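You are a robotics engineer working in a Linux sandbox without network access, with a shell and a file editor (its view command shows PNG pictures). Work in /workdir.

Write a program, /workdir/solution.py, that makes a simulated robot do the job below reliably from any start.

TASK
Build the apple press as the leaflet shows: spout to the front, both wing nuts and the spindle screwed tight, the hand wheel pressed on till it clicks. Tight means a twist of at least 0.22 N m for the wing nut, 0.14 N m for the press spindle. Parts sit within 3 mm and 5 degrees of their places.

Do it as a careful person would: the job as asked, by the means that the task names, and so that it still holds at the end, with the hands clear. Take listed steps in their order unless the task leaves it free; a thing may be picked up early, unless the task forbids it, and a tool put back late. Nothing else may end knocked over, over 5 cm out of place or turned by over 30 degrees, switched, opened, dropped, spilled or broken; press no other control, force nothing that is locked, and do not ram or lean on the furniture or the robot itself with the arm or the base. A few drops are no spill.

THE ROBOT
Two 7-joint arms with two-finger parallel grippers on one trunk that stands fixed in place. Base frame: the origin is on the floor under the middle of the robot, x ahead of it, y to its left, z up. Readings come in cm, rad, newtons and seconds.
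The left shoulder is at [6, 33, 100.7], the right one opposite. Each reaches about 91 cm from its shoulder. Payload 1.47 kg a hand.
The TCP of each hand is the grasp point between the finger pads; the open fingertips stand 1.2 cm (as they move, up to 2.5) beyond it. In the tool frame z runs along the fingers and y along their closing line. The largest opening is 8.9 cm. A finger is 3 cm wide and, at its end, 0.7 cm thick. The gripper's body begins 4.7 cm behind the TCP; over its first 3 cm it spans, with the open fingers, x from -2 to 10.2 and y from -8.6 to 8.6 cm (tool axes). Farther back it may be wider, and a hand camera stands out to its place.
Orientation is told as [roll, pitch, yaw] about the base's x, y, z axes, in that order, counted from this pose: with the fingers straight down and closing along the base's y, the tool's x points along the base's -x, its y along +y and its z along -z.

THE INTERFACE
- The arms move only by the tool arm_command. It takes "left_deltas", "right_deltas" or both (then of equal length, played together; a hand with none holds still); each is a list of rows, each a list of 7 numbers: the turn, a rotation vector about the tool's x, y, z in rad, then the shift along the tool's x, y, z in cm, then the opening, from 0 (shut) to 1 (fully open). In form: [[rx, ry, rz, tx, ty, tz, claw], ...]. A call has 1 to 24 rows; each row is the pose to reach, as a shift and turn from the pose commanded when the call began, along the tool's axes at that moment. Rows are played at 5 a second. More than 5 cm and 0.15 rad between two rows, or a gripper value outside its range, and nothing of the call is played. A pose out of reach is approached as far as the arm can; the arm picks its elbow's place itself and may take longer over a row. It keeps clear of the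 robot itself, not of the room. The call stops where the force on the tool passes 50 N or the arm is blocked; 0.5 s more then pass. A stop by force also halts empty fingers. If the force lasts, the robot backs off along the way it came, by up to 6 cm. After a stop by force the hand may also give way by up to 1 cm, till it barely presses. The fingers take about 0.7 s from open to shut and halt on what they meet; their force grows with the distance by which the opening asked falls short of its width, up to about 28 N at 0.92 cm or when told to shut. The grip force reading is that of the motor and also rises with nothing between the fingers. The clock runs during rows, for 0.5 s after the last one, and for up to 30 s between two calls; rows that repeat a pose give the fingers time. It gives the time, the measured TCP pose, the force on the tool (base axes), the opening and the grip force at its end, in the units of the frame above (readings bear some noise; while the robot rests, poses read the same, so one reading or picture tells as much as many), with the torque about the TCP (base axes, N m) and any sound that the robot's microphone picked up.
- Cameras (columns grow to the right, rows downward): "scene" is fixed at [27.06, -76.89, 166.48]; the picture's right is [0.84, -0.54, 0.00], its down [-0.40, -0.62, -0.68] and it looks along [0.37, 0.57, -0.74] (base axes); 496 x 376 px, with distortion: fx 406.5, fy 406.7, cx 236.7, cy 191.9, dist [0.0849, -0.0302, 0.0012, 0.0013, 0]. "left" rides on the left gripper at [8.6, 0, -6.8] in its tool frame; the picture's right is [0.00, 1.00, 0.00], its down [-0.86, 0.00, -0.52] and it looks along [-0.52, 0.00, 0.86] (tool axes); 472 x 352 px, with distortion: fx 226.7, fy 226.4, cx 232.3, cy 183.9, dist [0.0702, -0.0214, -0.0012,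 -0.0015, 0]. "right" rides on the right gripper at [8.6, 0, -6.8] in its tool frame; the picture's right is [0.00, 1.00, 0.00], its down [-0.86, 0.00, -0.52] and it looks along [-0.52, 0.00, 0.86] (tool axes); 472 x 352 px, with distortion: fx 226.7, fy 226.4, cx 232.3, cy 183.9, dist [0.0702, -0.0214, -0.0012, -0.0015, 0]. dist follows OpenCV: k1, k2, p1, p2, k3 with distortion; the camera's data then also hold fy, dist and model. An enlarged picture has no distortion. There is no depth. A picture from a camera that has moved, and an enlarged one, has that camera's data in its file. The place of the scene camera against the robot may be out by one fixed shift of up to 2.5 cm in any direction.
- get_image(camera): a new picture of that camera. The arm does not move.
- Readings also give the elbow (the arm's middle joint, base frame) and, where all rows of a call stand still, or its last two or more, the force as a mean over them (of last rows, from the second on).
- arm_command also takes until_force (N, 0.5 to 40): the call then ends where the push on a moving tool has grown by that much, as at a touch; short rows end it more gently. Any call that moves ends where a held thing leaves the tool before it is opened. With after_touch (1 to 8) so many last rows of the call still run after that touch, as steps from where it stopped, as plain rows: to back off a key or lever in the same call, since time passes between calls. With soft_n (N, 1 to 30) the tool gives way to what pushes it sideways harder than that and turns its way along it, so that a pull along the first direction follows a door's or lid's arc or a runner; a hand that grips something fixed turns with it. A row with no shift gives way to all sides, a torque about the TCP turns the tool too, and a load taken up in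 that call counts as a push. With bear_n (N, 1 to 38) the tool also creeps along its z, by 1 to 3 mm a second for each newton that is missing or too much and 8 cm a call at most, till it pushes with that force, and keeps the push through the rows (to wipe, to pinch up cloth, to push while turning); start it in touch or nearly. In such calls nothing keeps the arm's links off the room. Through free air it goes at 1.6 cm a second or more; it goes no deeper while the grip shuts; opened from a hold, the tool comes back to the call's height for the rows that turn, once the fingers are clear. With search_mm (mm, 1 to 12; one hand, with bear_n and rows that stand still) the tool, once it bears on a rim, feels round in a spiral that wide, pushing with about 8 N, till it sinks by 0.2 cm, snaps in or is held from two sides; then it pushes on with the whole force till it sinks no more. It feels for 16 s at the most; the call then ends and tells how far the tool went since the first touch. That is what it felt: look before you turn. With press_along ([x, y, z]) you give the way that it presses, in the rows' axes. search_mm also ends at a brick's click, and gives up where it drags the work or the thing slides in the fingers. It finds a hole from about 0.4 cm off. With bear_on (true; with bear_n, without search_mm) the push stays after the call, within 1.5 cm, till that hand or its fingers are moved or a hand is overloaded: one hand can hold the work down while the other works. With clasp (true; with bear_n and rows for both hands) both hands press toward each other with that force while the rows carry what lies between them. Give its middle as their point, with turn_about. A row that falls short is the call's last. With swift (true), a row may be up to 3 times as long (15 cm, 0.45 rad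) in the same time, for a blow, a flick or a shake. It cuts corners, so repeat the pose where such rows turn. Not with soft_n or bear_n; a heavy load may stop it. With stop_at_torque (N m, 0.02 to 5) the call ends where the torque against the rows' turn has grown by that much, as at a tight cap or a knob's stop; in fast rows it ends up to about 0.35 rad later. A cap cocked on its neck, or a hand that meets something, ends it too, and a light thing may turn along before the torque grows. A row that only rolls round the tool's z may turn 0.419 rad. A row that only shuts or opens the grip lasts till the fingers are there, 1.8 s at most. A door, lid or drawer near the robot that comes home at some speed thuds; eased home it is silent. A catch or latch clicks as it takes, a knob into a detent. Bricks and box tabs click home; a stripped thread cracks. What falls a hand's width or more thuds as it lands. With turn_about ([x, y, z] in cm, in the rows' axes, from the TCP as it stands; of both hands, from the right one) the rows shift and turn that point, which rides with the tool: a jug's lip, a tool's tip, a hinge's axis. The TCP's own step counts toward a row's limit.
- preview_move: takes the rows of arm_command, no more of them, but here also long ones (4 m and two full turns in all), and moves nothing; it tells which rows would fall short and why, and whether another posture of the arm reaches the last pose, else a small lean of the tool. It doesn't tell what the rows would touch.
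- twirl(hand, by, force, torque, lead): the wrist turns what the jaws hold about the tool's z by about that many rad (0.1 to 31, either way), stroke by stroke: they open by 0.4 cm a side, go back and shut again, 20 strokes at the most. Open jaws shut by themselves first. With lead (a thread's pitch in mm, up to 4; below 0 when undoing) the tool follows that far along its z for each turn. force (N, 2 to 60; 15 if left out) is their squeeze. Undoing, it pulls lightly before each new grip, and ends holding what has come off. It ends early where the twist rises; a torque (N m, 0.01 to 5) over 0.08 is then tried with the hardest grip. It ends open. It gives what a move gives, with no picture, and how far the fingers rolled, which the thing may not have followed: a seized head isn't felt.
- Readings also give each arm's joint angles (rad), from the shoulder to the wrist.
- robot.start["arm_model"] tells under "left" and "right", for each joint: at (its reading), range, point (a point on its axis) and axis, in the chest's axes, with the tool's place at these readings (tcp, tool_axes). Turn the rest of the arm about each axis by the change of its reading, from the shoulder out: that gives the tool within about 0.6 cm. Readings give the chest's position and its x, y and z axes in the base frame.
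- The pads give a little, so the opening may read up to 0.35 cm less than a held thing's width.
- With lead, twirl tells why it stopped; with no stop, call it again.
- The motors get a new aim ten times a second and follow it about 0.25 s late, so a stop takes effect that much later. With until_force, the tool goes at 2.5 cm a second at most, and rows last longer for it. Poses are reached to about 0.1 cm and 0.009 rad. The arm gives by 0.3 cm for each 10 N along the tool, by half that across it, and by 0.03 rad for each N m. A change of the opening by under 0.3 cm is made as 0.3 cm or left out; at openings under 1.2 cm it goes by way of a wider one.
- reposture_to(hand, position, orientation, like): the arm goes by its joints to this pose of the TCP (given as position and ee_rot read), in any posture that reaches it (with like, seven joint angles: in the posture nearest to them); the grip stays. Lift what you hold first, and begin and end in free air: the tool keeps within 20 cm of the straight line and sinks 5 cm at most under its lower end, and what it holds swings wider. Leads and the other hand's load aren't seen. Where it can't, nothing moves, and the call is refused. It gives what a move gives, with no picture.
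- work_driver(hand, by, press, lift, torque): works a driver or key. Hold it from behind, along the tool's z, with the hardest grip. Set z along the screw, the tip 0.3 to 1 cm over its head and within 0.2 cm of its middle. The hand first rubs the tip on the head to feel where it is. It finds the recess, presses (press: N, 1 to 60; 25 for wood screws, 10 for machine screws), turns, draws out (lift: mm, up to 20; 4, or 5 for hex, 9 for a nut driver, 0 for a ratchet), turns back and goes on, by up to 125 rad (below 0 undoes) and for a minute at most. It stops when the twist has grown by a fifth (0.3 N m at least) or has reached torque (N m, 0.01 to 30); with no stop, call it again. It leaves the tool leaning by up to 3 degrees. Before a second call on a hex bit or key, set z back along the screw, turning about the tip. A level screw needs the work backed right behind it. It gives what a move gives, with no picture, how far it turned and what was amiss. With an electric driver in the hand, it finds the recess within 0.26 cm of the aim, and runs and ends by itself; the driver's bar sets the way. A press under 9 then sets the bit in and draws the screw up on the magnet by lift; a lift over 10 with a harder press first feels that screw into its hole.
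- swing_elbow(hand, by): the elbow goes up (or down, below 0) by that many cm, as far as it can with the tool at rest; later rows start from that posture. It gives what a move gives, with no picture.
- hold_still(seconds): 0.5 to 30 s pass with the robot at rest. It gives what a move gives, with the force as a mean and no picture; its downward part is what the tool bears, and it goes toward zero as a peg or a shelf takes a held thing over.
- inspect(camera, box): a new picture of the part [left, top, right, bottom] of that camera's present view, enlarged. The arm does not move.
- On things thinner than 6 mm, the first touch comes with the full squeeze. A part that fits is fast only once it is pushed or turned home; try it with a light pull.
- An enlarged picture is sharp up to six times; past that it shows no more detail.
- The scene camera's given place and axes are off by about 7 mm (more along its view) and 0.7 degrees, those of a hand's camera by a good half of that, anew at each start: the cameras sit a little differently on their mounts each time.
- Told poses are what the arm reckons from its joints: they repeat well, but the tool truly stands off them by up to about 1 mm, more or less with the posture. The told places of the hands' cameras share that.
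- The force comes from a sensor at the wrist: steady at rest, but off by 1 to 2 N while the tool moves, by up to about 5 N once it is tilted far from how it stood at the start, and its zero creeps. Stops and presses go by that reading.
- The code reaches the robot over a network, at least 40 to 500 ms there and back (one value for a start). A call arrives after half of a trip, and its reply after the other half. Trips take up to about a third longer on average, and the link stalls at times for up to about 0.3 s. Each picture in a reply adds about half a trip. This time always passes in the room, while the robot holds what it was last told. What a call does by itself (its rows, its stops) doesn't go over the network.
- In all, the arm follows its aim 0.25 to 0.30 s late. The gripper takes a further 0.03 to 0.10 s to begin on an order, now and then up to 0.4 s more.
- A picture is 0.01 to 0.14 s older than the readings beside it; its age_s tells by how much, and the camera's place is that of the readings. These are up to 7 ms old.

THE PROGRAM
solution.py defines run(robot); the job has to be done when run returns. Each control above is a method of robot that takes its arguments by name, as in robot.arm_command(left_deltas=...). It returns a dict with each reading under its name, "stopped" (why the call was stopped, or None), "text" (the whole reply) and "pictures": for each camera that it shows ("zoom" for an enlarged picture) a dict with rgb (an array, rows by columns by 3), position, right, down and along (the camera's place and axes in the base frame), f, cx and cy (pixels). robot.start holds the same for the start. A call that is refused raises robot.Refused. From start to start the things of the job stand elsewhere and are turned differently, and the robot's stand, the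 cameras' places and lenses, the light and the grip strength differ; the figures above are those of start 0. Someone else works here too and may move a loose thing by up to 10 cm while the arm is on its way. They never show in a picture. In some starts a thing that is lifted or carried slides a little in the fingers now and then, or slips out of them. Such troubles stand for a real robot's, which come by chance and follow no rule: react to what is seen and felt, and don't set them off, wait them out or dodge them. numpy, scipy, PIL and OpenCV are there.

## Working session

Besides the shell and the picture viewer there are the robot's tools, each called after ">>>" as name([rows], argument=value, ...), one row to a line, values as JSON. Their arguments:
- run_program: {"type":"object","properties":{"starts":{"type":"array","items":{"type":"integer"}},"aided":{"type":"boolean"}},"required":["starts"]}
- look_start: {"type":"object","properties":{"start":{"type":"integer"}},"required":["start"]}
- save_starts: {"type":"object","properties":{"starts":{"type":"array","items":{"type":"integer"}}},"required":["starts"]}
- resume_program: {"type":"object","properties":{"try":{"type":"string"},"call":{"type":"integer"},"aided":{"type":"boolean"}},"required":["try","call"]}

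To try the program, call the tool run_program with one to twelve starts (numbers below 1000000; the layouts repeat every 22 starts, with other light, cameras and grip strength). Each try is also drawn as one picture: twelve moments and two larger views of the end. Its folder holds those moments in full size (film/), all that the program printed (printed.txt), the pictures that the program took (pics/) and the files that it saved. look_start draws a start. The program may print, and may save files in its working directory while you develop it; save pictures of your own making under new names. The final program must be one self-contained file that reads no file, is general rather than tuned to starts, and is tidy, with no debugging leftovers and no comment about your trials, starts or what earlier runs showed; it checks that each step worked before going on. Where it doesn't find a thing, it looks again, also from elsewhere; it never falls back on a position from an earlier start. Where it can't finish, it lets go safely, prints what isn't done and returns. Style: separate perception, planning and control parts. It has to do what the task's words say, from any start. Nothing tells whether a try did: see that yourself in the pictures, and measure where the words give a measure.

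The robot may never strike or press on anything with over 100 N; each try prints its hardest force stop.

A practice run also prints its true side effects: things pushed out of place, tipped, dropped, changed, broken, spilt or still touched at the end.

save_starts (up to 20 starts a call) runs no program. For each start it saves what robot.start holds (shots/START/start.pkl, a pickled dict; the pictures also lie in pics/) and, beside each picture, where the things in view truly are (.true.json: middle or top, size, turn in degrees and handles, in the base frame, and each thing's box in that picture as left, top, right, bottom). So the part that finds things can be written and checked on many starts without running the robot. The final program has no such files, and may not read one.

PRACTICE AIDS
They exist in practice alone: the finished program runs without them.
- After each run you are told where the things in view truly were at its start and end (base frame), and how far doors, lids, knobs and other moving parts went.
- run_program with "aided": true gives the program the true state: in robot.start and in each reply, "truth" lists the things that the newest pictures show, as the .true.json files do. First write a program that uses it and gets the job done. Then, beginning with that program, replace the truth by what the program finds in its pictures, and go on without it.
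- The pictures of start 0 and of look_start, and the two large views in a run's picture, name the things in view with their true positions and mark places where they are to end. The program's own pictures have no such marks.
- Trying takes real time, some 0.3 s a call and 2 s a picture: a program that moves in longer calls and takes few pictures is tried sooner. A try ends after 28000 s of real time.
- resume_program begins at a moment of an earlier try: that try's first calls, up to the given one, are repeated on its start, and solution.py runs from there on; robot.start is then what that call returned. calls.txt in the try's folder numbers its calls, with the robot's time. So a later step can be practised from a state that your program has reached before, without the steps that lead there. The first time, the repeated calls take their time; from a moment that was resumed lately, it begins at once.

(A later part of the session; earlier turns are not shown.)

```bash
cd /workdir; cat src/c_fitting.py src/d_finding.py
```

```text
# ======================================================================================
# Perception: fitting shapes to pictures
# ======================================================================================

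TABLE_GREY = 150.0


def ramp(value, zero, one):
    return np.clip((value - zero) / (one - zero), 0, 1)


class View:
    """An undistorted picture, the true pose of its camera and the things that ride in front of it."""

    def __init__(self, picture, pose, riders=(), balance=1.0, distance=48.0):
        self.rgb = np.asarray(picture["rgb"], np.float32) * np.float32(balance)
        self.f, self.centre = picture["f"], np.array([picture["cx"], picture["cy"]])
        self.size = np.array(self.rgb.shape[1::-1])
        self.riders, self.scale = list(riders), distance / self.f
        self.place(pose)
        self._smooth, self._flow, self._tints = {}, {}, {}

    def place(self, pose):
        self.pose, self.back, self.eye = pose, inv(pose), pose[:3, 3]

    def project(self, points):
        p = apply(self.back, points)
        return self.centre + self.f * p[..., :2] / np.maximum(p[..., 2:], 1e-3)

    def covers(self, points, border=4):
        pixels = self.project(points)
        return (pixels > border).all(-1) & (pixels < self.size - 1 - border).all(-1)

    def pixel_size(self, point):
        return max(apply(self.back, point)[2], 1.0) / self.f

    def on_level(self, pixels, z):
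        """Where the pixels' lines of sight meet the height z."""
        rays = np.concatenate([(pixels - self.centre) / self.f, np.ones_like(pixels[..., :1])], -1)
        rays = rays @ self.pose[:3, :3].T
        return self.eye + rays * (z - self.eye[2]) / np.minimum(rays[..., 2:], -1e-3)

    def smooth(self, blur):
        blur = max(0.8, round(2 * blur) / 2)
        if blur not in self._smooth:
            self._smooth[blur] = cv2.GaussianBlur(self.rgb, (0, 0), blur)
        return self._smooth[blur]

    def blurred(self, image, length, least=0.7):
        return cv2.GaussianBlur(image, (0, 0), max(least, length / self.scale))

    def grown(self, image, length):
        """The picture with its bright parts grown, or shrunk, by a length in cm."""
        width = 1 + 2 * int(min(abs(length) / self.scale + 0.5, 20))
        return (cv2.dilate if length > 0 else cv2.erode)(image, np.ones((width, width), np.uint8))

    def flow(self, blur):
        """Per pixel, the doubled direction of the colour gradient: length 1 at an edge, 0 on a plain face."""
        blur = max(1.0, round(2 * blur) / 2)
        if blur not in self._flow:
            image = self.smooth(max(0.8, 0.5 * blur))
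            dx, dy = (cv2.Sobel(image, cv2.CV_32F, *order, scale=0.125) for order in ((1, 0), (0, 1)))
            xx, yy, xy = (dx * dx).sum(2), (dy * dy).sum(2), (dx * dy).sum(2)
            faint = (4.0 / max(1.0, 0.5 * blur)) ** 2
            flow = np.dstack([xx - yy, 2 * xy]) / (xx + yy + faint)[..., None]
            self._flow[blur] = cv2.GaussianBlur(flow, (0, 0), 0.5 * blur)
        return self._flow[blur]

    def tint(self, colour):
        """Per pixel, from 0 to 1, how much it looks like a material."""
        if not self._tints:
            logs = np.log(self.smooth(1.0) / TABLE_GREY + 0.03)
            red, yellow, light = logs[..., 0] - logs[..., 1], logs[..., 1] - logs[..., 2], logs.mean(2)
            grey = ramp(np.hypot(red, yellow), 0.2, 0.1)
            plain = np.log(self.rgb.mean(2) + 12)
            busy = self.blurred(np.abs(self.blurred(plain, 0.05) - self.blurred(plain, 0.14, 1.4)), 0.12)
            self._tints = {
                "table": grey * ramp(light, -0.9, -0.6),
                "blue": ramp(yellow, -0.06, -0.16),
                "steel": grey * ramp(busy - np.percentile(busy, 35), 0.005, 0.022),
                "green": ramp(red, -0.08, -0.2),
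                "red": ramp(red, 0.25, 0.45) * ramp(red - 2 * yellow, 0, 0.25),
                "brown": ramp(red, 0.12, 0.25) * ramp(light, -0.1, -0.35) * ramp(yellow - red, 0.2, 0.0),
                "wood": ramp(yellow, 0.08, 0.17) * ramp(yellow, 0.75, 0.55) * ramp(red, -0.05, 0.03) * ramp(light, -0.8, -0.5),
                "brass": ramp(yellow, 0.2, 0.4) * ramp(yellow - red, 0.1, 0.25)}
        return self._tints[colour]

    def in_sight(self, shape, pose, local, others):
        """Which of a shape's own points lie in the picture and are hidden by nothing."""
        points = apply(pose, local)
        seen = self.covers(points)
        seen[seen] = ~shape.hides(local[seen], apply(inv(pose), self.eye))
        middle = apply(pose, shape.middle) - self.eye
        for other, at in itertools.chain(self.riders, others):
            to_other = apply(at, other.middle) - self.eye
            along = np.clip(to_other @ middle / (middle @ middle), 0, 1)
            if seen.any() and np.linalg.norm(to_other - along * middle) < other.extent + along * shape.extent:
                back = inv(at)
                seen[seen] = ~other.hides(apply(back, points[seen]), apply(back, self.eye))
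        return seen

    def contour(self, shape, pose, others=(), limit=2000):
        """The visible outline and creases of a shape: points and tangents in the base frame."""
        rows = shape.edges
        sight = apply(inv(pose), self.eye) - rows[:, :3]
        a, b = (sight * rows[:, 6:9]).sum(1) > 0, (sight * rows[:, 9:12]).sum(1) > 0
        rows = thinned(rows[(a ^ b) | (a & (rows[:, 12] > 0))], limit)
        rows = moved_rows(pose, rows[self.in_sight(shape, pose, rows[:, :3], others), :6])
        return rows[:, :3], rows[:, 3:]

    def faces(self, kind, pose, others=(), limit=200):
        """Points on the visible faces of a part that have its main colour."""
        shape = kind.shape
        facing = (unit(apply(inv(pose), self.eye) - shape.points) * shape.skin[:, 3:]).sum(1) > 0.25
        local = thinned(shape.points[facing & (shape.colours == kind.colour)], limit)
        return apply(pose, local[self.in_sight(shape, pose, local, others)])

    def silhouettes(self, bodies):
        """1 where the picture shows one of the bodies, else 0."""
        mask = np.zeros(self.size[::-1], np.uint8)
        for shape, pose in bodies:
            for solid in shape.solids:
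                corners = apply(pose, solid.corners)
                if apply(self.back, corners)[:, 2].min() > 2:
                    pixels = np.clip(self.project(corners), -4000, 4000).round().astype(np.int32)
                    cv2.fillConvexPoly(mask, cv2.convexHull(pixels), 1)
        return mask

    def surround(self, shape, pose, distance, limit=48):
        """Points that lie a distance outside a shape's outline in the picture."""
        lines, _ = cv2.findContours(self.grown(self.silhouettes([(shape, pose)]), distance), cv2.RETR_EXTERNAL,
                                    cv2.CHAIN_APPROX_NONE)
        pixels = thinned(np.vstack([np.zeros((0, 2))] + [line[:, 0] for line in lines]), limit)
        depth = apply(self.back @ pose, shape.middle)[2]
        return apply(self.pose, depth * np.column_stack([(pixels - self.centre) / self.f, np.ones(len(pixels))]))

    def across(self, points, tangents):
        """Pixels of contour points and the unit normals of the contour there."""
        pixels = self.project(points)
        along = unit(self.project(points + 0.01 * tangents) - pixels)
        return pixels, along[:, ::-1] * (-1, 1)

    def nearest_edges(self, pixels, normals, reach):
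        """Offset along each normal to the best edge within `reach` pixels, and that edge's strength (0 to 1)."""
        step = max(0.6, reach / 8)
        offsets = step * np.arange(-10, 11)
        image, along = self.smooth(0.6 * step), normals[:, ::-1] * (1, -1)
        line = pixels[:, None] + offsets[:, None] * normals[:, None]
        strips = [sample(image, line + side * max(1.5, step) * along[:, None]) for side in (-1, 0, 1)]
        profile = sum(strips) / 3
        slope = np.linalg.norm(profile[:, 2:] - profile[:, :-2], axis=2)
        askew = np.linalg.norm(strips[2] - strips[0], axis=2)[:, 2:-2] * step / max(1.5, step)
        left, mid, right = slope[:, :-2], slope[:, 1:-1], slope[:, 2:]
        strength = mid / (mid + 8.0 + 2 * askew) * ((mid >= left) & (mid > right))
        best = np.argmax(strength * np.sqrt(np.sqrt(mid)) * np.exp(-(offsets[2:-2] / reach) ** 2), axis=1)
        pick = np.arange(len(pixels)), best
        fine = 0.5 * (left[pick] - right[pick]) / np.minimum(left[pick] - 2 * mid[pick] + right[pick], -1e-6)
        return offsets[2:-2][best] + step * np.clip(fine, -0.5, 0.5), strength[pick]

    def measure(self, shape, pose, reach, others, centre):
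        """Per contour point: its miss (cm), its weight, and the miss's change with a small shift and turn."""
        points, tangents = self.contour(shape, pose, others)
        if len(points) < 3:
            return np.zeros(0), np.zeros(0), np.zeros((0, 6))
        pixels, normals = self.across(points, tangents)
        pixel = self.pixel_size(points.mean(0))
        offset, strength = self.nearest_edges(pixels, normals, max(2.0, reach / pixel))
        p = apply(self.back, points)
        plane = np.column_stack([normals, -(normals * p[:, :2]).sum(1) / p[:, 2]]) @ self.pose[:3, :3].T
        return offset * p[:, 2] / self.f, strength, np.hstack([plane, np.cross(points - centre, plane)])


def sample(image, pixels):
    """The picture's values at pixels that are given in an array of any shape."""
    flat = np.asarray(pixels, np.float32).reshape(-1, 2)
    sheet = np.pad(flat, ((0, 256 - len(flat) % 256), (0, 0))).reshape(-1, 256, 2)
    values = cv2.remap(image, sheet, None, cv2.INTER_LINEAR, borderMode=cv2.BORDER_REPLICATE)
    return values.reshape((-1,) + image.shape[2:])[:len(flat)].reshape(pixels.shape[:-1] + image.shape[2:])


@dataclass
class Fit:
    pose: np.ndarray
    support: float
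    count: int

    @property
    def evidence(self):
        return (self.support - 0.3) * self.count


def freedom(shifts, turns, axes=EYE):
    """How far a pose may be off: spreads of shift (cm) and turn (rad) along the axes of a frame."""
    spreads = np.zeros((6, 6))
    spreads[:3, :3], spreads[3:, 3:] = axes[:3, :3] * shifts, axes[:3, :3] * turns
    return spreads


ON_LEVEL = freedom((1, 1, 0), (0, 0, 0.3))
NEAR_LEVEL = freedom((1, 1, 0.05), (0, 0, 0.01))
LOOSE = freedom((1, 1, 0.5), (0.15, 0.15, 0.3))


def reaches(first, last=0.06):
    return np.geomspace(max(first, last), last, 4 + int(2.5 * np.log2(max(first, last) / last)))


def weigh(miss, strength, reach, pixel):
    scale = max(0.5 * reach, 0.7 * pixel)
    return strength ** 2 / (1 + (miss / scale) ** 2) ** 2 / (4 * scale) ** 2


def fit(views, shape, pose, spreads=ON_LEVEL, reach=0.4, others=(), centre=None):
    """Moves a pose, as far as `spreads` allows, till the shape's contour lies on the pictures' edges."""
    anchor = shape.middle if centre is None else centre
    total = np.zeros(6)
    for window in reaches(reach):
        middle = apply(pose, anchor)
        normal, pull = np.eye(6), -total
        for view in views:
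            miss, strength, change = view.measure(shape, pose, window, others, middle)
            weight, change = weigh(miss, strength, window, view.pixel_size(middle)), change @ spreads
            normal += change.T @ (change * weight[:, None])
            pull += change.T @ (weight * miss)
        step = np.linalg.solve(normal, pull)
        total += step
        move = spreads @ step
        pose = shift(*move[:3]) @ about(middle, turn(*move[3:])) @ pose
    return Fit(pose, *support(views, shape, pose, others))


def support(views, shape, pose, others=()):
    """The share of the visible contour that lies on an edge, and the number of its points."""
    hits, middle = [np.zeros(0)], apply(pose, shape.middle)
    for view in views:
        miss, strength, _ = view.measure(shape, pose, 0.08, others, middle)
        tolerance = max(0.06, view.pixel_size(middle))
        hits.append(np.clip(2.5 * strength - 0.5, 0, 1) * np.exp(-(miss / tolerance) ** 4))
    hits = np.concatenate(hits)
    return hits.sum() / max(len(hits), 12), len(hits)


def sweep(view, shape, pose, offsets, step, others=(), limit=150):
    """Per shift of a pose and per contour point, from -1 to 1, how well it follows an edge of the picture."""
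    points, tangents = view.contour(shape, pose, others, limit)
    if len(points) < 8:
        return np.zeros((len(offsets), 1))
    _, normals = view.across(points, tangents)
    doubled = np.column_stack([normals[:, 0] ** 2 - normals[:, 1] ** 2, 2 * normals[:, 0] * normals[:, 1]])
    flow = view.flow(min(8.0, 0.8 * step / view.pixel_size(points.mean(0))))
    pixels = view.project(points + offsets[:, None])
    return (sample(flow, pixels) * doubled).sum(2) * ((pixels > 0) & (pixels < view.size)).all(2)


def lattice(step, *halves):
    axes = [step * np.arange(-int(half / step), int(half / step) + 1) for half in halves]
    return np.stack(np.meshgrid(*axes, indexing="ij"), -1).reshape(-1, len(halves))


def finger_views(shots):
    """Pictures of a hand's own fingers, given as (picture, opening), as (view, tool pose, shape)."""
    return [(View(picture, CAMERA_MOUNT), EYE, finger_outline(round(opening, 2))) for picture, opening in shots]


def rough_mount(fingers):
    offsets = lattice(0.1, 1.3, 1.3, 1.3)
    scores = sum(sweep(view, shape, EYE, offsets, 0.1, limit=90).mean(1) for view, _, shape in fingers)
    return shift(*-offsets[np.argmax(scores)]) @ CAMERA_MOUNT


def adjust_mount(mount, fingers, sights=(), pose=EYE):
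    """Refines the camera's pose on the hand, and with it the pose of a thing that was seen from several sides.

    `fingers` and `sights` are (view, tool pose, shape); the fingers' shape stands still in the tool frame.
    """
    spreads = np.zeros((12, 12))
    spreads[:6, :6], spreads[6:, 6:] = freedom((2, 2, 2), (0.05, 0.05, 0.05)), freedom((3, 3, 3), (0.003, 0.003, 1))
    total = np.zeros(12)
    for window in np.geomspace(0.15, 0.03, 14):
        normal, pull = np.eye(12), -total
        for k, (view, tool, shape) in enumerate(list(fingers) + list(sights)):
            own = k < len(fingers)
            at, reach = (EYE, window) if own else (pose, 3 * window)
            view.place(tool @ mount)
            miss, strength, change = view.measure(shape, at, reach, (), at[:3, 3])
            about_tool = change[:, 3:] + np.cross(at[:3, 3] - tool[:3, 3], change[:, :3])
            change = np.hstack([-change[:, :3] @ tool[:3, :3], -about_tool @ tool[:3, :3], change * (not own)]) @ spreads
            weight = weigh(miss, strength, reach, view.pixel_size(at[:3, 3]))
            normal += change.T @ (change * weight[:, None])
            pull += change.T @ (weight * miss)
        step = np.linalg.solve(normal, pull)
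        total += step
        move = spreads @ step
        mount = shift(*move[:3]) @ turn(*move[3:6]) @ mount
        pose = shift(*move[6:9]) @ about(pose[:3, 3], turn(*move[9:])) @ pose
    return mount, pose, min(support([view], shape, EYE)[0] for view, _, shape in fingers)


# ======================================================================================
# Perception: finding the table and the things on it
# ======================================================================================

LEAST_MERIT = 0.48


@dataclass(eq=False)
class Thing:
    kind: Kind
    pose: np.ndarray
    placed: bool = False

    @property
    def body(self):
        return self.kind.shape, self.pose

    @property
    def middle(self):
        return apply(self.pose, self.kind.shape.middle)


def bodies(things, but=()):
    return [thing.body for thing in things if thing not in but]


def white_balance(pictures):
    """Gains that turn the commonest near-grey colour of the pictures, the table's, into TABLE_GREY."""
    pixels = np.vstack([cv2.blur(np.asarray(p["rgb"], np.float32), (4, 4))[::4, ::4].reshape(-1, 3) for p in pictures])
    logs = np.log(pixels[pixels.min(1) > 50])
    hue, centre = logs - logs.mean(1, keepdims=True), np.zeros(3)
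    for window in (0.25, 0.15, 0.08, 0.05, 0.05):
        near = np.linalg.norm(hue - centre, axis=1) < window
        centre = np.median(hue[near], axis=0)
    return TABLE_GREY / np.exp(centre + np.median(logs[near].mean(1)))


def table_outline(views, level):
    """The convex outline of the grey table top, as far as the views show it."""
    step, corner = 0.5, np.array([25.0, -110.0])
    cells = corner + step * np.stack(np.mgrid[:170, :400], -1)
    points = np.dstack([cells, np.full(cells.shape[:2], level)])
    grey = np.max([sample(v.tint("table"), v.project(points)) * v.covers(points) for v in views], axis=0)
    mask = cv2.morphologyEx((grey > 0.7).astype(np.uint8), cv2.MORPH_OPEN, np.ones((5, 5), np.uint8))
    _, labels, stats, _ = cv2.connectedComponentsWithStats(mask, connectivity=4)
    top = cells[labels == 1 + np.argmax(stats[1:, cv2.CC_STAT_AREA])].astype(np.float32)
    return cv2.approxPolyDP(cv2.convexHull(top), 0.5, True)[:, 0].astype(float)


class Evidence:
    """What one view says for or against a kind of part, leaving aside the things that are known."""

    def __init__(self, view, kind, others):
        self.view, self.kind, self.others = view, kind, others
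        self.known = view.grown(view.silhouettes(list(others) + view.riders), 0.4)
        self.tint = view.tint(kind.colour)
        self.fresh, self._bounds = self.tint * (1 - self.known), {}

    def bounds(self, step):
        if step not in self._bounds:
            self._bounds[step] = self.view.grown(self.fresh, step / 2), self.view.grown(self.fresh, -step / 2)
        return self._bounds[step]

    def scores(self, pose, offsets, step):
        """For shifts of a pose that are `step` apart, how well the colour and the edges agree."""
        view, (most, least) = self.view, self.bounds(step)
        faces, around = view.faces(self.kind, pose, limit=48), view.surround(self.kind.shape, pose, 0.35)
        if min(len(faces), len(around)) < 3:
            return np.zeros(len(offsets))
        colour = (sample(most, view.project(faces + offsets[:, None])).mean(1)
                  - sample(least, view.project(around + offsets[:, None])).mean(1))
        scores, near = 0.5 * colour, colour >= 0.6 * colour.max()
        if colour.max() > 0.15:
            scores[near] += sweep(view, self.kind.shape, pose, offsets[near], step).mean(1)
        return scores

    def guesses(self, stance, period, cells, step):
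        """Likely poses of a part that rests in a stance at one of the cells, as (score, pose)."""
        view, shape, found = self.view, self.kind.shape, []
        middle = apply(stance, shape.middle)
        stance = shift(-middle[0], -middle[1]) @ stance
        footprint = apply(stance, shape.points)[:, :2]
        radius = np.linalg.norm(footprint, axis=1).max()
        coloured = np.unique(np.floor(footprint[shape.colours == self.kind.colour] / 0.8), axis=0)
        cells = cells[view.covers(cells + UP * middle[2], 10)]
        window = 1 + 2 * int(radius / view.scale)
        share = sample(cv2.blur(self.bounds(step)[0], (window, window)), view.project(cells + UP * middle[2]))
        cells = cells[share > max(len(coloured) * 0.2 / (2 * radius) ** 2, 0.35 * share.max(initial=0))]
        tiles = np.floor(cells[:, :2] / max(12.0, 2 * radius)) @ (1, 1000)
        for tile in np.unique(tiles):
            spots = cells[tiles == tile]
            centre, best = spots.mean(0), []
            for yaw in np.linspace(0, period, 1 + int(period * radius / (1.5 * step)), endpoint=False):
                pose = shift(*centre) @ turn(z=yaw) @ stance
                scores = self.scores(pose, spots - centre, step)
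                best += [(scores[k], shift(*spots[k] - centre) @ pose) for k in np.argsort(-scores)[:40:2]]
            found += distinct(best, shape, 0.4 * radius, 6)
        return found

    def sharpen(self, pose, period, step):
        """The best pose on a finer grid round a guess."""
        middle, offsets = apply(pose, self.kind.shape.middle), lattice(step / 3, step, step, 0)
        yaws = np.arange(-3, 4) * 0.4 * step / self.kind.shape.extent if period else [0]
        poses = [about(middle, turn(z=yaw)) @ pose for yaw in yaws]
        scores = np.array([self.scores(p, offsets, step / 3) for p in poses])
        k, j = np.unravel_index(np.argmax(scores), scores.shape)
        return shift(*offsets[j]) @ poses[k]

    def colour(self, pose):
        """How much of the part's colour lies inside its outline, less how much lies just outside."""
        view = self.view
        faces, around = view.faces(self.kind, pose, self.others), view.surround(self.kind.shape, pose, 0.4)
        inside = sample(view.grown(self.tint, 0.1), view.project(faces)).sum() / max(len(faces), 5)
        return inside - sample(self.fresh, view.project(around)).sum() / max(len(around), 5)


def merit(views, kind, found, others=()):
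    """From 0 to 1, how well a fitted part agrees with the pictures in outline and colour."""
    colour = max((Evidence(view, kind, others).colour(found.pose) for view in views), default=0.0)
    return np.sqrt(found.support * max(colour, 0.0))


def distinct(scored, shape, distance, most=12):
    """The best of (score, pose, ...) entries, without those that lie where a better one does."""
    kept = []
    for entry in sorted(scored, key=lambda e: -e[0]):
        middle = apply(entry[1], shape.middle)
        if all(np.linalg.norm(middle - apply(k[1], shape.middle)) > distance for k in kept):
            kept.append(entry)
        if len(kept) == most:
            break
    return kept


def settle(views, kind, pose, reach, others):
    """Fits a part where it rests, trying all its turns about its own axis."""
    found = fit(views, kind.shape, pose, ON_LEVEL, reach, others)
    if kind.spins:
        scores = [sum((sweep(view, kind.shape, found.pose @ spin, np.zeros((1, 3)), 0.4, others, 2000) - 0.1).sum()
                      for view in views[:2]) for spin in kind.spins]
        found = fit(views, kind.shape, found.pose @ kind.spins[np.argmax(scores)], ON_LEVEL, min(reach, 0.25), others)
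    return found


def showing(views, point):
    """The views that show a point, the sharpest first."""
    return sorted((v for v in views if v.covers(point, 12)), key=lambda v: v.pixel_size(point))


def overlaps(shape, pose, others, depth=0.45):
    points = apply(pose, thinned(shape.points, 150))
    return any(np.linalg.norm(apply(at, other.middle) - apply(pose, shape.middle)) < other.extent + shape.extent
               and other.distance(apply(inv(at), points)).min() < -depth for other, at in others)


def search(views, kind, area, level, others, count=1):
    """Up to `count` parts of a kind that rest on the table within an area, as (merit, pose), the best first."""
    shape, step = kind.shape, float(np.clip(kind.shape.extent / 15, 0.16, 0.9))
    (x0, y0), (x1, y1) = area.outline.min(0) - 2, area.outline.max(0) + 2
    cells = np.stack(np.meshgrid(np.arange(x0, x1, step), np.arange(y0, y1, step), level), -1).reshape(-1, 3)
    cells = cells[area.distance(cells) < 2]
    sources, found, kept = [Evidence(view, kind, others) for view in views], [], []
    for stance, period in kind.stances:
        scored = [(*guess, source) for source in sources for guess in source.guesses(stance, period, cells, step)]
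        scored = [g for g in distinct(scored, shape, 0.3 * shape.extent) if not overlaps(shape, g[1], others, 1.0)]
        for score, pose, source in scored[:3 * count + 1]:
            if score > max(0.25, 0.6 * scored[0][0]):
                seen = showing(views, apply(pose, shape.middle))[:3]
                fitted = settle(seen, kind, source.sharpen(pose, period, step), step / 2.5, others)
                found.append((merit(seen, kind, fitted, others), fitted.pose))
        kept = []
        for value, pose in distinct(found, shape, 0.5 * shape.extent):
            if value > LEAST_MERIT and not overlaps(shape, pose, others + [(shape, p) for _, p in kept]):
                kept.append((value, pose))
        if kind.colour != "steel" and sum(value > 0.7 for value, _ in kept) >= count:
            break
    return kept[:count]


def sockets(kind, things):
    """The poses in which a rack or holder keeps parts of this kind."""
    if kind.name == "stave":
        return [pose for thing in things if thing.kind.name == "rack" for pose in rack_slots(thing.pose)]
    if kind.name == "spindle":
        return [thing.pose @ shift(z=HOLDER_FLOOR) for thing in things if thing.kind.name == "holder"]
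    return []


def search_sockets(views, kind, things):
    """The parts of a kind that stand in their rack or holder, as (merit, pose)."""
    others, found = bodies(things), []
    free = [pose for pose in sockets(kind, things) if not overlaps(kind.shape, pose, bodies(t for t in things if t.kind is kind), 0.2)]
    for pose in free:
        seen = showing(views, apply(pose, kind.shape.middle))[:3]
        around = others + [(kind.shape, p) for p in free if p is not pose]
        fitted = settle(seen, kind, pose, 0.3, around)
        if gap(fitted.pose, pose)[0] < 0.8:
            found.append((merit(seen, kind, fitted, around), fitted.pose))
    return [entry for entry in found if entry[0] > LEAST_MERIT]


def find_parts(views, kind, area, level, things, count):
    """Up to `count` parts of a kind that are not among the known things, in their sockets or on the table."""
    found = [Thing(kind, pose) for _, pose in sorted(search_sockets(views, kind, things), key=lambda e: -e[0])[:count]]
    if len(found) < count:
        found += [Thing(kind, pose) for _, pose in search(views, kind, area, level, bodies(things + found), count - len(found))]
    return found


def patch(point, radius):
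    """The part of the table round a point."""
    return Solid("table", 0, 200, outline=polygon(radius, 8) + point[:2])


def track(views, shape, pose, spreads, reach, others, centre=None):
    """Fits a part that may be off sideways by `reach`: first by trying shifts and turns, then by its edges."""
    step = max(0.08, reach / 8)
    offsets, middle = lattice(step, reach, reach, 0), apply(pose, shape.middle if centre is None else centre)
    twists = np.arange(-4, 5) * reach / 4 if spreads[5, 5] > 0.1 else np.zeros(1)
    poses = [about(middle, turn(z=twist / max(shape.extent, 4))) @ pose for twist in twists]
    scores = np.array([sum(sweep(view, shape, p, offsets, step, others).mean(1) for view in views) for p in poses])
    scores -= 0.05 * len(views) * np.hypot(twists[:, None], np.linalg.norm(offsets, axis=1)) / reach
    k, j = np.unravel_index(np.argmax(scores), scores.shape)
    return max((fit(views, shape, start, spreads, 0.2, others, centre) for start in (pose, shift(*offsets[j]) @ poses[k])),
               key=lambda found: found.support)


def fit_held(view, shape, pose, tool, others):
    """Fits a part that lies between the pads, where it can only slide along them and swing about their closing line."""
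    centre = apply(inv(pose), tool[:3, 3] + tool[:3, 2])
    firm = fit([view], shape, pose, freedom((0.1, 0.03, 0.015), (0.006, 0.01, 0.03), tool), 0.2, others, centre)
    offsets = lattice(0.12, 1.0, 0, 1.5) @ tool[:3, :3].T
    swung = [about(apply(pose, centre), turn(*angle * tool[:3, 1])) @ pose for angle in np.arange(-8, 9) * 2.5 * DEG]
    scores = np.array([sweep(view, shape, p, offsets, 0.12, others, 100).mean(1) for p in swung])
    k, j = np.unravel_index(np.argmax(scores), scores.shape)
    free = freedom((0.5, 0.04, 0.5), (0.01, 0.1, 0.05), tool)
    slid = max((fit([view], shape, start, free, 0.2, others, centre) for start in (firm.pose, shift(*offsets[j]) @ swung[k])),
               key=lambda found: found.support)
    return slid if slid.support > firm.support + 0.08 else firm
```

```bash
cd /workdir; cat src/f_planning.py
```

```text
# ======================================================================================
# Planning: grips, places and routes
# ======================================================================================

FAR = 3.0
LEAST_CLEARANCE = 0.12
TRANSIT_CLEARANCE = 1.3
HOVER = 1.5
LOOSE_HEIGHT = 8.0


class Trouble(Exception):
    """Something did not go as planned; the step may be tried again."""


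@dataclass
class Scene:
    """What is known of the room: the table's height and outline, the things on it, and what only looked like a part."""
    level: float = 74.0
    table: Solid = None
    things: list = field(default_factory=list)
    decoys: list = field(default_factory=list)

    def of(self, name, placed=None):
        return [t for t in self.things if t.kind.name == name and placed in (None, t.placed)]

    def one(self, name):
        return self.of(name)[0]


def clearance(balls, obstacles, level=-np.inf):
    """Per set of balls, the least distance to the obstacles and the table, up to FAR."""
    flat = balls.reshape(-1, 4)
    if not len(flat):
        return np.zeros(balls.shape[:-2])
    centres, radii = flat[:, :3], flat[:, 3]
    least = np.minimum(FAR, centres[:, 2] - radii - level)
    low, high = (centres - radii[:, None]).min(0), (centres + radii[:, None]).max(0)
    for shape, pose in obstacles:
        middle = apply(pose, shape.middle)
        if np.linalg.norm(middle - np.clip(middle, low, high)) > shape.extent + FAR:
            continue
        local = apply(inv(pose), centres)
        near = np.flatnonzero((np.abs(local - shape.middle) - shape.half).max(1) - radii < least)
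        if len(near):
            least[near] = np.minimum(least[near], shape.distance(local[near]) - radii[near])
    return least.reshape(balls.shape[:-1]).min(-1)


def hand_with(opening, load=None):
    """The balls of the hand and of what it holds; `load` is (shape, its pose in the tool frame)."""
    balls = hand_balls(round(min(opening, FULL_OPENING), 1))
    if load is None:
        return balls
    points = apply(load[1], thinned(load[0].points, 400))
    return np.vstack([balls, np.pad(points, ((0, 0), (0, 1)))])


@dataclass
class Grip:
    """The tool's pose in a part's frame while the jaws are shut on one of its sites."""
    tool: np.ndarray
    site: Site
    cost: float


@functools.lru_cache(None)
def grips_of(name):
    kind, grips = KINDS[name], []
    for site in kind.sites:
        steps = int(site.askew / (7.5 * DEG) + 0.01)
        for tilt, (rank, depth), offset in itertools.product(
                7.5 * DEG * np.arange(-steps, steps + 1), enumerate(site.depths), site.offsets):
            tool = (site.at @ turn(y=tilt) @ shift(-np.sign(tilt) * offset, 0, fingertip(site.width) - depth)
                    @ turn(y=PI))
            balls = carried(tool, hand_with(site.width + 0.5))
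            if (tilt or not offset) and clearance(balls, [(kind.shape, EYE)]) > LEAST_CLEARANCE:
                grips += [Grip(tool @ flip, site, site.cost + 0.5 * rank + abs(offset)) for flip in turns(2)]
    return grips


@dataclass
class Berth:
    """A pose in which a part stays put. It goes in and out along the vertical, over the length `entry`.

    `host` is the thing that fixes that pose, and `upright` asks for a tool that points straight down.
    """
    pose: np.ndarray
    entry: float = 0.0
    host: Thing = None
    upright: bool = False


@dataclass
class Hold:
    """How a hand takes a part from a berth or leaves it there; the open hand comes and goes along `away`."""
    hand: str
    grip: Grip
    tool: np.ndarray
    joints: np.ndarray
    opening: float
    away: np.ndarray

    @property
    def part(self):
        return self.tool @ inv(self.grip.tool)

    @property
    def standoff(self):
        return shift(*self.away) @ self.tool


class Holds:
    """All the ways in which the hands reach a part in one berth. Collisions are checked on demand."""

    STANDOFF = 5.0

    def __init__(self, arms, scene, thing, berth, banned=()):
        self.arms, self.level, self.berth = arms, scene.level, berth
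        self.others, self.itself = bodies(scene.things, [thing]), [(thing.kind.shape, berth.pose)]
        self.grips = grips_of(thing.kind.name)
        tools = berth.pose @ np.array(thing.kind.twins)[:, None] @ np.array([g.tool for g in self.grips])
        index = np.tile(np.arange(len(self.grips)), len(thing.kind.twins))
        tools = tools.reshape(-1, 4, 4)
        tilt = np.arccos(np.clip(-tools[:, 2, 2], -1, 1))
        sight = np.arccos(-(tools @ CAMERA_MOUNT)[:, 2, 2].clip(-1, 1))
        cost = (np.array([g.cost for g in self.grips])[index] + 0.5 * (tilt / (30 * DEG)) ** 2
                + 2.0 * ramp(sight, 40 * DEG, 80 * DEG))
        keep = np.flatnonzero(tilt < (2.5 if berth.upright else 62) * DEG)
        columns = []
        for number, (hand, arm) in enumerate(arms.items()):
            joints, good = arm.solve(tools[keep])
            for tool in (tool for other, tool in banned if other == hand):
                good &= (np.abs(tools[keep] - tool)[:, :3].max(1) > (0.7, 0.7, 0.1, 2.0)).any(1)
            raised = joints.copy()
            raised[good], good[good] = arm.solve(shifted(tools[keep][good], UP * (berth.entry + 3.0)), joints[good])
            good &= np.abs(raised - joints).max(1) < 0.3 + 0.06 * berth.entry
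            _, headroom = arm.solve(shifted(tools[keep][good], UP * (berth.entry + 10.0)), raised[good])
            rows = keep[good]
            strain = np.maximum(arm.strain(joints[good]), arm.strain(raised[good])) + 1.5 * ~headroom
            columns.append((number * len(self.grips) + index[rows], tools[rows], joints[good], cost[rows] + strain))
        self.keys, self.tools, self.joints, self.costs = (np.concatenate(c) for c in zip(*columns))
        self.checked = {}

    def cheapest(self):
        """Per pair of hand and grip: the least cost that is not yet ruled out, and the row that has it."""
        costs, rows = np.full(len(self.arms) * len(self.grips), np.inf), np.zeros(len(self.arms) * len(self.grips), int)
        order = np.argsort(-self.costs, kind="stable")
        costs[self.keys[order]], rows[self.keys[order]] = self.costs[order], order
        return costs, rows

    def check(self, row):
        """The hold of a row, or None if the hand would touch something; the row's cost is brought up to date."""
        if row not in self.checked:
            self.checked[row], extra = self._checked(row)
            self.costs[row] += extra
        return self.checked[row]

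    def _checked(self, row):
        number, index = divmod(self.keys[row], len(self.grips))
        hand, grip, tool, joints = list(self.arms)[number], self.grips[index], self.tools[row], self.joints[row]
        arm, width = self.arms[hand], grip.site.width
        rises = np.arange(0, self.berth.entry + HOVER, 0.7)[:, None] * UP
        shut = carried(shifted(tool, rises), hand_with(width))
        if (clearance(shut[0], self.others, self.level) < LEAST_CLEARANCE
                or clearance(arm.forearm(joints[None]), self.others, self.level)[0] < 0.5):
            return None, np.inf
        room = clearance(shut, self.others).min()
        if room < LEAST_CLEARANCE:
            return None, np.inf
        best, cost = None, np.inf
        ways = [-tool[:3, 2]] + ([UP, unit(UP - tool[:3, 2])] if tool[2, 2] > -0.99 else [])
        for (rank, play), (turned, way) in itertools.product(enumerate((2.4, 1.4, 0.7)), enumerate(ways)):
            least = 0.35 * rank + 0.3 * turned
            if least >= cost:
                continue
            opening, away = min(width + play, FULL_OPENING), self.STANDOFF * way
            balls = carried(shifted(tool, np.linspace(0, 1, 8)[:, None] ** 1.3 * away), hand_with(opening))
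            side = min(room, clearance(balls, self.others).min())
            value = least + 2.5 * ramp(side, 0.9, LEAST_CLEARANCE)
            if (value < cost and min(side, clearance(balls, self.itself, self.level).min()) > LEAST_CLEARANCE
                    and reaches_along(arm, joints, tool, away)):
                best, cost = Hold(hand, grip, tool, joints, opening, away), value
        return best, cost

    def best(self):
        """The cheapest hold that is free."""
        while len(self.costs) and np.isfinite(self.costs.min()):
            row = np.argmin(self.costs)
            if row in self.checked:
                return self.checked[row]
            self.check(row)
        return None


def reaches_along(arm, joints, tool, offset):
    """Whether the arm can shift the tool by an offset without a great change of posture."""
    ends, good = arm.solve(shifted(tool, offset), joints)
    return good[0] and np.abs(ends[0] - joints).max() < 0.15 + 0.06 * np.linalg.norm(offset)


def room_at(arm, postures, balls, obstacles, floor):
    """Per posture, the clearance of the hand and the forearm."""
    tools = arm.chain(postures)[0]
    return clearance(np.concatenate([carried(tools, balls), arm.forearm(postures)], 1), obstacles, floor)


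def swing_is_free(arm, first, last, balls, obstacles, floor):
    """Whether all joints can turn at once from one posture to another."""
    count = 3 + int(np.abs(last - first) @ (65, 65, 55, 55, 35, 35, 14) / 1.5)
    postures = np.linspace(first, last, count)
    return all(room_at(arm, part, balls, obstacles, floor).min() > TRANSIT_CLEARANCE
               for part in (postures[count // 2:][:1], postures[::6], postures))


@dataclass
class Move:
    """One hand takes a part from one berth to another without changing its grip."""
    take: Hold
    leave: Hold
    source: Berth
    target: Berth
    cost: float


def direct_move(source, target, limit=np.inf):
    """The cheapest move between two sets of holds, if one costs less than the limit."""
    while True:
        (first, first_rows), (second, second_rows) = source.cheapest(), target.cheapest()
        total = first + second
        keys = np.argsort(total)[:12]
        if total[keys[0]] >= limit:
            return None
        rows = first_rows[keys[0]], second_rows[keys[0]]
        if rows[0] in source.checked and rows[1] in target.checked:
            return Move(source.checked[rows[0]], target.checked[rows[1]], source.berth, target.berth, total[keys[0]])
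        for key in keys[total[keys] < min(limit, total[keys[0]] + 0.5)]:
            if source.check(first_rows[key]):
                target.check(second_rows[key])


class Planner:
    """Chooses grips, places for a change of grip, and routes through the scene."""

    GOOD_COST, REGRIP_COST = 7.0, 4.5

    def __init__(self, arms, scene):
        self.arms, self.scene, self.banned = arms, scene, []

    def holds(self, thing, berth):
        return Holds(self.arms, self.scene, thing, berth, self.banned)

    def berth_of(self, thing):
        """Where a part is now, and how far it has to rise to come free."""
        points, others = apply(thing.pose, thing.kind.shape.points), bodies(self.scene.things, [thing])
        lowest = points[:, 2].min()
        tops = [solid.corners @ pose[2, :3] + pose[2, 3] for shape, pose in others for solid in shape.solids
                if solid.distance(apply(inv(pose), points[points[:, 2] < lowest + 0.3])).min() < 0.1]
        return Berth(thing.pose, max([0.0] + [top.max() - lowest for top in tops]))

    def spots(self, thing, keep_out=(), per_turn=2):
        """Free berths on the table, and in the rack or holder, where a part can be set down; the roomiest first."""
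        scene, kind, found = self.scene, thing.kind, []
        others = bodies(scene.things, [thing]) + list(keep_out)
        cells = lattice(2.0, 100, 100, 0) + UP * scene.level
        radii = np.array([np.linalg.norm(cells[:, :2] - arm.shoulder[:2], axis=1) for arm in self.arms.values()])
        keep = (radii.min(0) < 70) & (scene.table.distance(cells) < -0.5)
        cells, radii = cells[keep], radii[:, keep]
        for stance, period in kind.steady:
            for yaw in np.arange(0, max(period, 0.1) - 0.01, min(max(period, 0.1), PI / 6)):
                pose = turn(z=yaw) @ stance
                middle = apply(pose, kind.shape.middle)
                pose = shift(-middle[0], -middle[1]) @ pose
                points = apply(pose, thinned(kind.shape.points, 120)) + cells[:, None]
                room = clearance(np.pad(points, ((0, 0), (0, 0), (0, 1))), others)
                inside = scene.table.distance(points.reshape(-1, 3)).reshape(len(cells), -1).max(1) < 0
                around = clearance(np.pad(cells + 3 * UP, ((0, 0), (0, 1)), constant_values=5.0)[:, None], others)
                travel = np.linalg.norm(cells - thing.middle, axis=1)
                for radius in radii:
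                    cost = (2 * ramp(room, FAR, 1.0) + 0.2 * (FAR - around) + 0.012 * travel
                            + ramp(np.abs(radius - 58), 4, 12) + np.where(inside & (room > 1.0) & (radius < 70), 0, np.inf))
                    for _ in range(per_turn):
                        k = np.argmin(cost)
                        if np.isfinite(cost[k]):
                            found.append((cost[k], Berth(shift(*cells[k]) @ pose)))
                        cost[np.linalg.norm(cells - cells[k], axis=1) < 9] = np.inf
        for host in scene.things:
            for pose in sockets(kind, [host]):
                if gap(pose, thing.pose)[0] > 1 and not overlaps(kind.shape, pose, bodies(scene.things, [thing, host]), 0.1):
                    depth = apply(host.pose, host.kind.shape.points)[:, 2].max() - pose[2, 3]
                    found.append((0.5, Berth(pose, depth, host)))
        return sorted(found, key=lambda entry: entry[0])

    def routable(self, thing, plan):
        """The move that `plan` gives, planned anew till the loaded hand has a route for it."""
        for _ in range(12):
            move = plan()
            if move is None:
                break
            arm, grip, holds = self.arms[move.take.hand], move.take.grip, (move.take, move.leave)
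            balls = hand_with(grip.site.width, (thing.kind.shape, inv(grip.tool)))
            poses = [shift(z=berth.entry + HOVER) @ hold.tool for hold, berth in zip(holds, (move.source, move.target))]
            ends = [(pose, arm.solve(pose, hold.joints)[0][0], balls) for hold, pose in zip(holds, poses)]
            try:
                self.route(move.take.hand, *ends, [thing])
                return move
            except Trouble:
                self.ban(holds[np.argmax([end[1][3] for end in ends])])
        raise Trouble("no way to move the " + thing.kind.name)

    def ban(self, hold):
        self.banned.append((hold.hand, hold.tool))

    def easiest(self, things, goal):
        """Which of several equal parts is the easiest to bring to the goal."""
        if len(things) == 1:
            return things[0]
        target, best, cost = self.holds(things[0], goal), None, np.inf
        for thing in things:
            move = direct_move(self.holds(thing, self.berth_of(thing)), target, cost)
            if move:
                best, cost = thing, move.cost
        return best or min(things, key=lambda t: np.linalg.norm(t.middle - goal.pose[:3, 3]))

    def next_move(self, thing, goal):
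        """The first move of the cheapest way to the goal that has at most two changes of grip."""
        source, target = self.holds(thing, self.berth_of(thing)), self.holds(thing, goal)
        best = direct_move(source, target)
        cost = best.cost if best else np.inf
        if cost < self.GOOD_COST or not source.best() or not target.best():
            return best
        onward, reached = [], []
        for price, berth in self.spots(thing):
            stop = self.holds(thing, berth)
            allowed = cost - price - self.REGRIP_COST
            second = direct_move(stop, target, allowed)
            first = direct_move(source, stop, allowed - (second.cost if second else 0))
            if first and second:
                best, cost = first, first.cost + second.cost + price + self.REGRIP_COST
            elif first or second:
                (reached if first else onward).append(((first or second).cost + price, stop, first))
            if cost < 1.5 * self.GOOD_COST + self.REGRIP_COST and len(onward) + len(reached) > 8:
                break
        reached, onward = (sorted(stops, key=lambda entry: entry[0])[:20] for stops in (reached, onward))
        for (before, stop, first), (after, next_stop, _) in itertools.product(reached, onward):
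            middle = direct_move(stop, next_stop, cost - before - after - 2 * self.REGRIP_COST)
            if middle:
                best, cost = first, before + after + middle.cost + 2 * self.REGRIP_COST
        return best

    def move_aside(self, thing, keep_out):
        """A move that puts a part on a free spot of the table, away from the given bodies."""
        source, best, cost = self.holds(thing, self.berth_of(thing)), None, np.inf
        for price, berth in self.spots(thing, keep_out)[:40]:
            lying = tilt_of(berth.pose @ thing.kind.twins[0]) > 0.5
            move = direct_move(source, self.holds(thing, berth), cost - price - 3 * lying)
            if move:
                best, cost = move, move.cost + price + 3 * lying
        return best

    def exits(self, arm, tool, joints, balls, later_balls, obstacles, floor):
        """Ends of straight ways from a pose to where the later balls, too, are in free air, as (length, pose, joints)."""
        def is_free(pose):
            return clearance(carried(pose, later_balls), obstacles, floor) > TRANSIT_CLEARANCE + 0.1

        inward = unit((arm.shoulder - tool[:3, 3]) * (1, 1, 0))
        start = clearance(carried(tool, balls), obstacles, self.scene.level)
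        found = [(0.0, tool, joints)] if is_free(tool) else []
        lengths = np.arange(1.0, 25)
        for detour, way in enumerate(unit([UP, UP + 0.35 * inward, UP - tool[:3, 2], UP + inward, -tool[:3, 2], 0.3 * UP + inward])):
            poses = shifted(tool, lengths[:, None] * way)
            postures, good = arm.solve(poses, joints)
            room = clearance(np.concatenate([carried(poses, balls), arm.forearm(postures)], 1), obstacles, self.scene.level)
            good &= (room > min(0.8, start - 0.08)) & (np.abs(np.diff(postures, axis=0, prepend=[joints])).max(1) < 0.15)
            good = np.logical_and.accumulate(good) & (room > TRANSIT_CLEARANCE + 0.1)
            found += [(lengths[k] + 0.8 * detour, poses[k], postures[k]) for k in (1, 3, 6, 9, 13, 17, 22)
                      if good[k] and is_free(poses[k])]
        return sorted(found, key=lambda entry: entry[0])

    def route(self, hand, start, goal, but=()):
        """A straight way out, postures to swing through, and the pose from which the goal is reached straight.

        Start and goal are each given as (tool pose, joints, balls of the hand). If it can, the route stays above all
        loose things, wherever they may stand by now.
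        """
        arm, obstacles = self.arms[hand], bodies(self.scene.things, but)
        balls = start[2] if start[2] is goal[2] else np.vstack([start[2], goal[2]])
        for floor in (self.scene.level + LOOSE_HEIGHT, self.scene.level):
            outs, ins = (self.exits(arm, *end, balls, obstacles, floor) for end in (start, goal))
            for out, into in sorted(itertools.product(outs, ins), key=lambda pair: pair[0][0] + pair[1][0])[:300]:
                if swing_is_free(arm, out[2], into[2], balls, obstacles, floor):
                    return out[1], [out[2], into[2]], into[1]
            for out, into in itertools.product(outs[::-1][:4], ins[::-1][:4]):
                high = (out[2] + into[2]) / 2
                high[1:6] = -0.35, 0, 1.9, 0, 1.2
                if all(swing_is_free(arm, end[2], high, balls, obstacles, floor) for end in (out, into)):
                    return out[1], [out[2], high, into[2]], into[1]
        raise Trouble("no free route for the %s hand" % hand)

    def viewpoints(self, hand, point, distance, balls):
        """Free tool poses from which the hand's camera looks at a point, as (cost, yaw, pose, joints)."""
        arm, poses, views = self.arms[hand], [], []
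        for yaw, bearing, lean in itertools.product(np.arange(0, 360, 20) * DEG, np.arange(0, 360, 90) * DEG, (0, 15, 30)):
            if lean or not bearing:
                camera = turn(z=yaw + bearing) @ turn(x=lean * DEG) @ turn(z=-bearing) @ FLIP
                poses.append(shift(*point) @ camera @ shift(z=-distance) @ inv(CAMERA_MOUNT))
                views.append((lean, yaw))
        poses = np.array(poses)
        joints, good = arm.solve(poses)
        good[good] = room_at(arm, joints[good], balls, bodies(self.scene.things), self.scene.level + LOOSE_HEIGHT) > 2.5
        costs = arm.strain(joints) + np.array(views)[:, 0] / 25
        return sorted(((costs[k], views[k][1], poses[k], joints[k]) for k in np.flatnonzero(good)), key=lambda e: e[0])


def posts_of(base):
    return apply(base, [(-POST_X, 0, 0), (POST_X, 0, 0)])


def dragged(base, post, offset):
    """The poses of the base while one post is pulled along; the other post trails behind it."""
    posts, poses = posts_of(base), []
    for lead in np.linspace(posts[post], posts[post] + offset, 2 + int(np.linalg.norm(offset)))[1:]:
        posts[1 - post], posts[post] = lead + 2 * POST_X * unit(posts[1 - post] - lead), lead
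        across = posts[1] - posts[0]
        poses.append(shift(*posts.mean(0)) @ turn(z=np.arctan2(across[1], across[0])))
    return poses


class Walk:
    """Plans how the base is pulled, post by post, to where a hand can work straight down on all its screws."""

    ROD_REACH, MIDDLE_REACH = 66.0, 63.5

    def __init__(self, planner):
        self.planner, self.scene, self.base = planner, planner.scene, planner.scene.one("base")
        rim = self.base.kind.shape.solids[0].outline
        rim = np.vstack([spread(a, b, 1.0) for a, b in zip(rim, np.roll(rim, -1, axis=0))])
        self.rim = np.column_stack([rim, np.full(len(rim), 1.0), np.zeros(len(rim))])
        self.target = self.base.pose

    def shortfall(self, poses):
        """How much farther out the base stands than is comfortable."""
        shoulders = np.array([arm.shoulder[:2] for arm in self.planner.arms.values()])
        places = poses[..., None, :2, 3] + np.array([[-POST_X], [0], [POST_X]]) * poses[..., None, :2, 0]
        radii = np.linalg.norm(places[..., None, :] - shoulders, axis=-1).min(-1)
        return (radii - (self.ROD_REACH, self.MIDDLE_REACH, self.ROD_REACH)).max(-1)

    def room(self, poses, things):
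        return clearance(carried(np.array(poses), self.rim), bodies(things, [self.base]))

    def next_pull(self, base, things, lengths):
        """The post to pull next and how far, as long a step as the things in the way allow."""
        errors = posts_of(self.target) - posts_of(base)
        sizes, least = np.linalg.norm(errors, axis=1), min(0.5, self.room([base], things)[0] - 0.1)
        for post, length in itertools.product(np.argsort(-sizes), lengths):
            offset = unit(errors[post]) * min(length, sizes[post])
            if sizes[post] > 0.8 and self.room(dragged(base, post, offset), things).min() > least:
                return post, offset
        return None

    def plan(self):
        """Chooses where the base is to stand, and gives the poses through which it passes."""
        base, fixed = self.base.pose, [t for t in self.scene.things if not t.kind.sites]
        steps = lattice(1.0, 22, 12, 9)
        poses = shifted(np.array([base @ turn(z=10 * DEG * k) for k in range(-9, 10)])[steps[:, 2].astype(int) + 9],
                        steps * (1, 1, 0))
        costs = np.linalg.norm(steps * (1, 1, 2.5), axis=1) + 8 * np.maximum(self.shortfall(poses) + 0.7, 0)
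        order = np.argsort(costs)[:1500]
        poses, costs = poses[order], costs[order]
        rims = carried(poses, self.rim)[..., :3]
        overhang = self.scene.table.distance(rims.reshape(-1, 3)).reshape(len(poses), -1).max(1)
        costs += np.where((overhang < 1.0) & (self.room(poses, fixed) > 1.5), 0, np.inf)
        for thing in self.scene.things:
            costs += ramp(self.room(poses, [thing]), 2.5, 1.5) * (0.6 * thing.kind.shape.extent if thing.kind.name != "beam" else 0)
        for k in np.argsort(costs)[:30]:
            self.target, way = poses[k], [base]
            while len(way) < 120 and (pull := self.next_pull(way[-1], fixed, (3.0, 1.5))):
                way += dragged(way[-1], *pull)
            if gap(way[-1], self.target)[0] < 1.2:
                return way
        self.target = base
        return [base]

    def hold(self, post, offset):
        """A hold on a post from which the arm can pull it by the offset."""
        holds = self.planner.holds(self.base, Berth(self.base.pose))
        near = np.linalg.norm((holds.tools[:, :3, 3] - posts_of(self.base.pose)[post])[:, :2], axis=1) < POST_X
        holds.costs[~near] = np.inf
        holds.costs += 0.8 * np.abs(holds.tools[:, :3, 0] @ unit(offset))
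        while hold := holds.best():
            arm = self.planner.arms[hold.hand]
            balls = carried(shifted(hold.tool, np.linspace(0, 1, 6)[:, None] * offset), hand_with(hold.opening))
            if (reaches_along(arm, hold.joints, hold.tool, offset) and reaches_along(arm, hold.joints, hold.tool, offset + hold.away)
                    and clearance(balls, holds.others).min() > 1.0
                    and clearance(carried(hold.tool, hand_with(hold.opening)[hand_with(hold.opening)[:, 3] > 0]), holds.itself) > 0.8):
                return hold
            holds.costs[np.argmin(holds.costs)] = np.inf
        raise Trouble("no hold on a post of the base")
```

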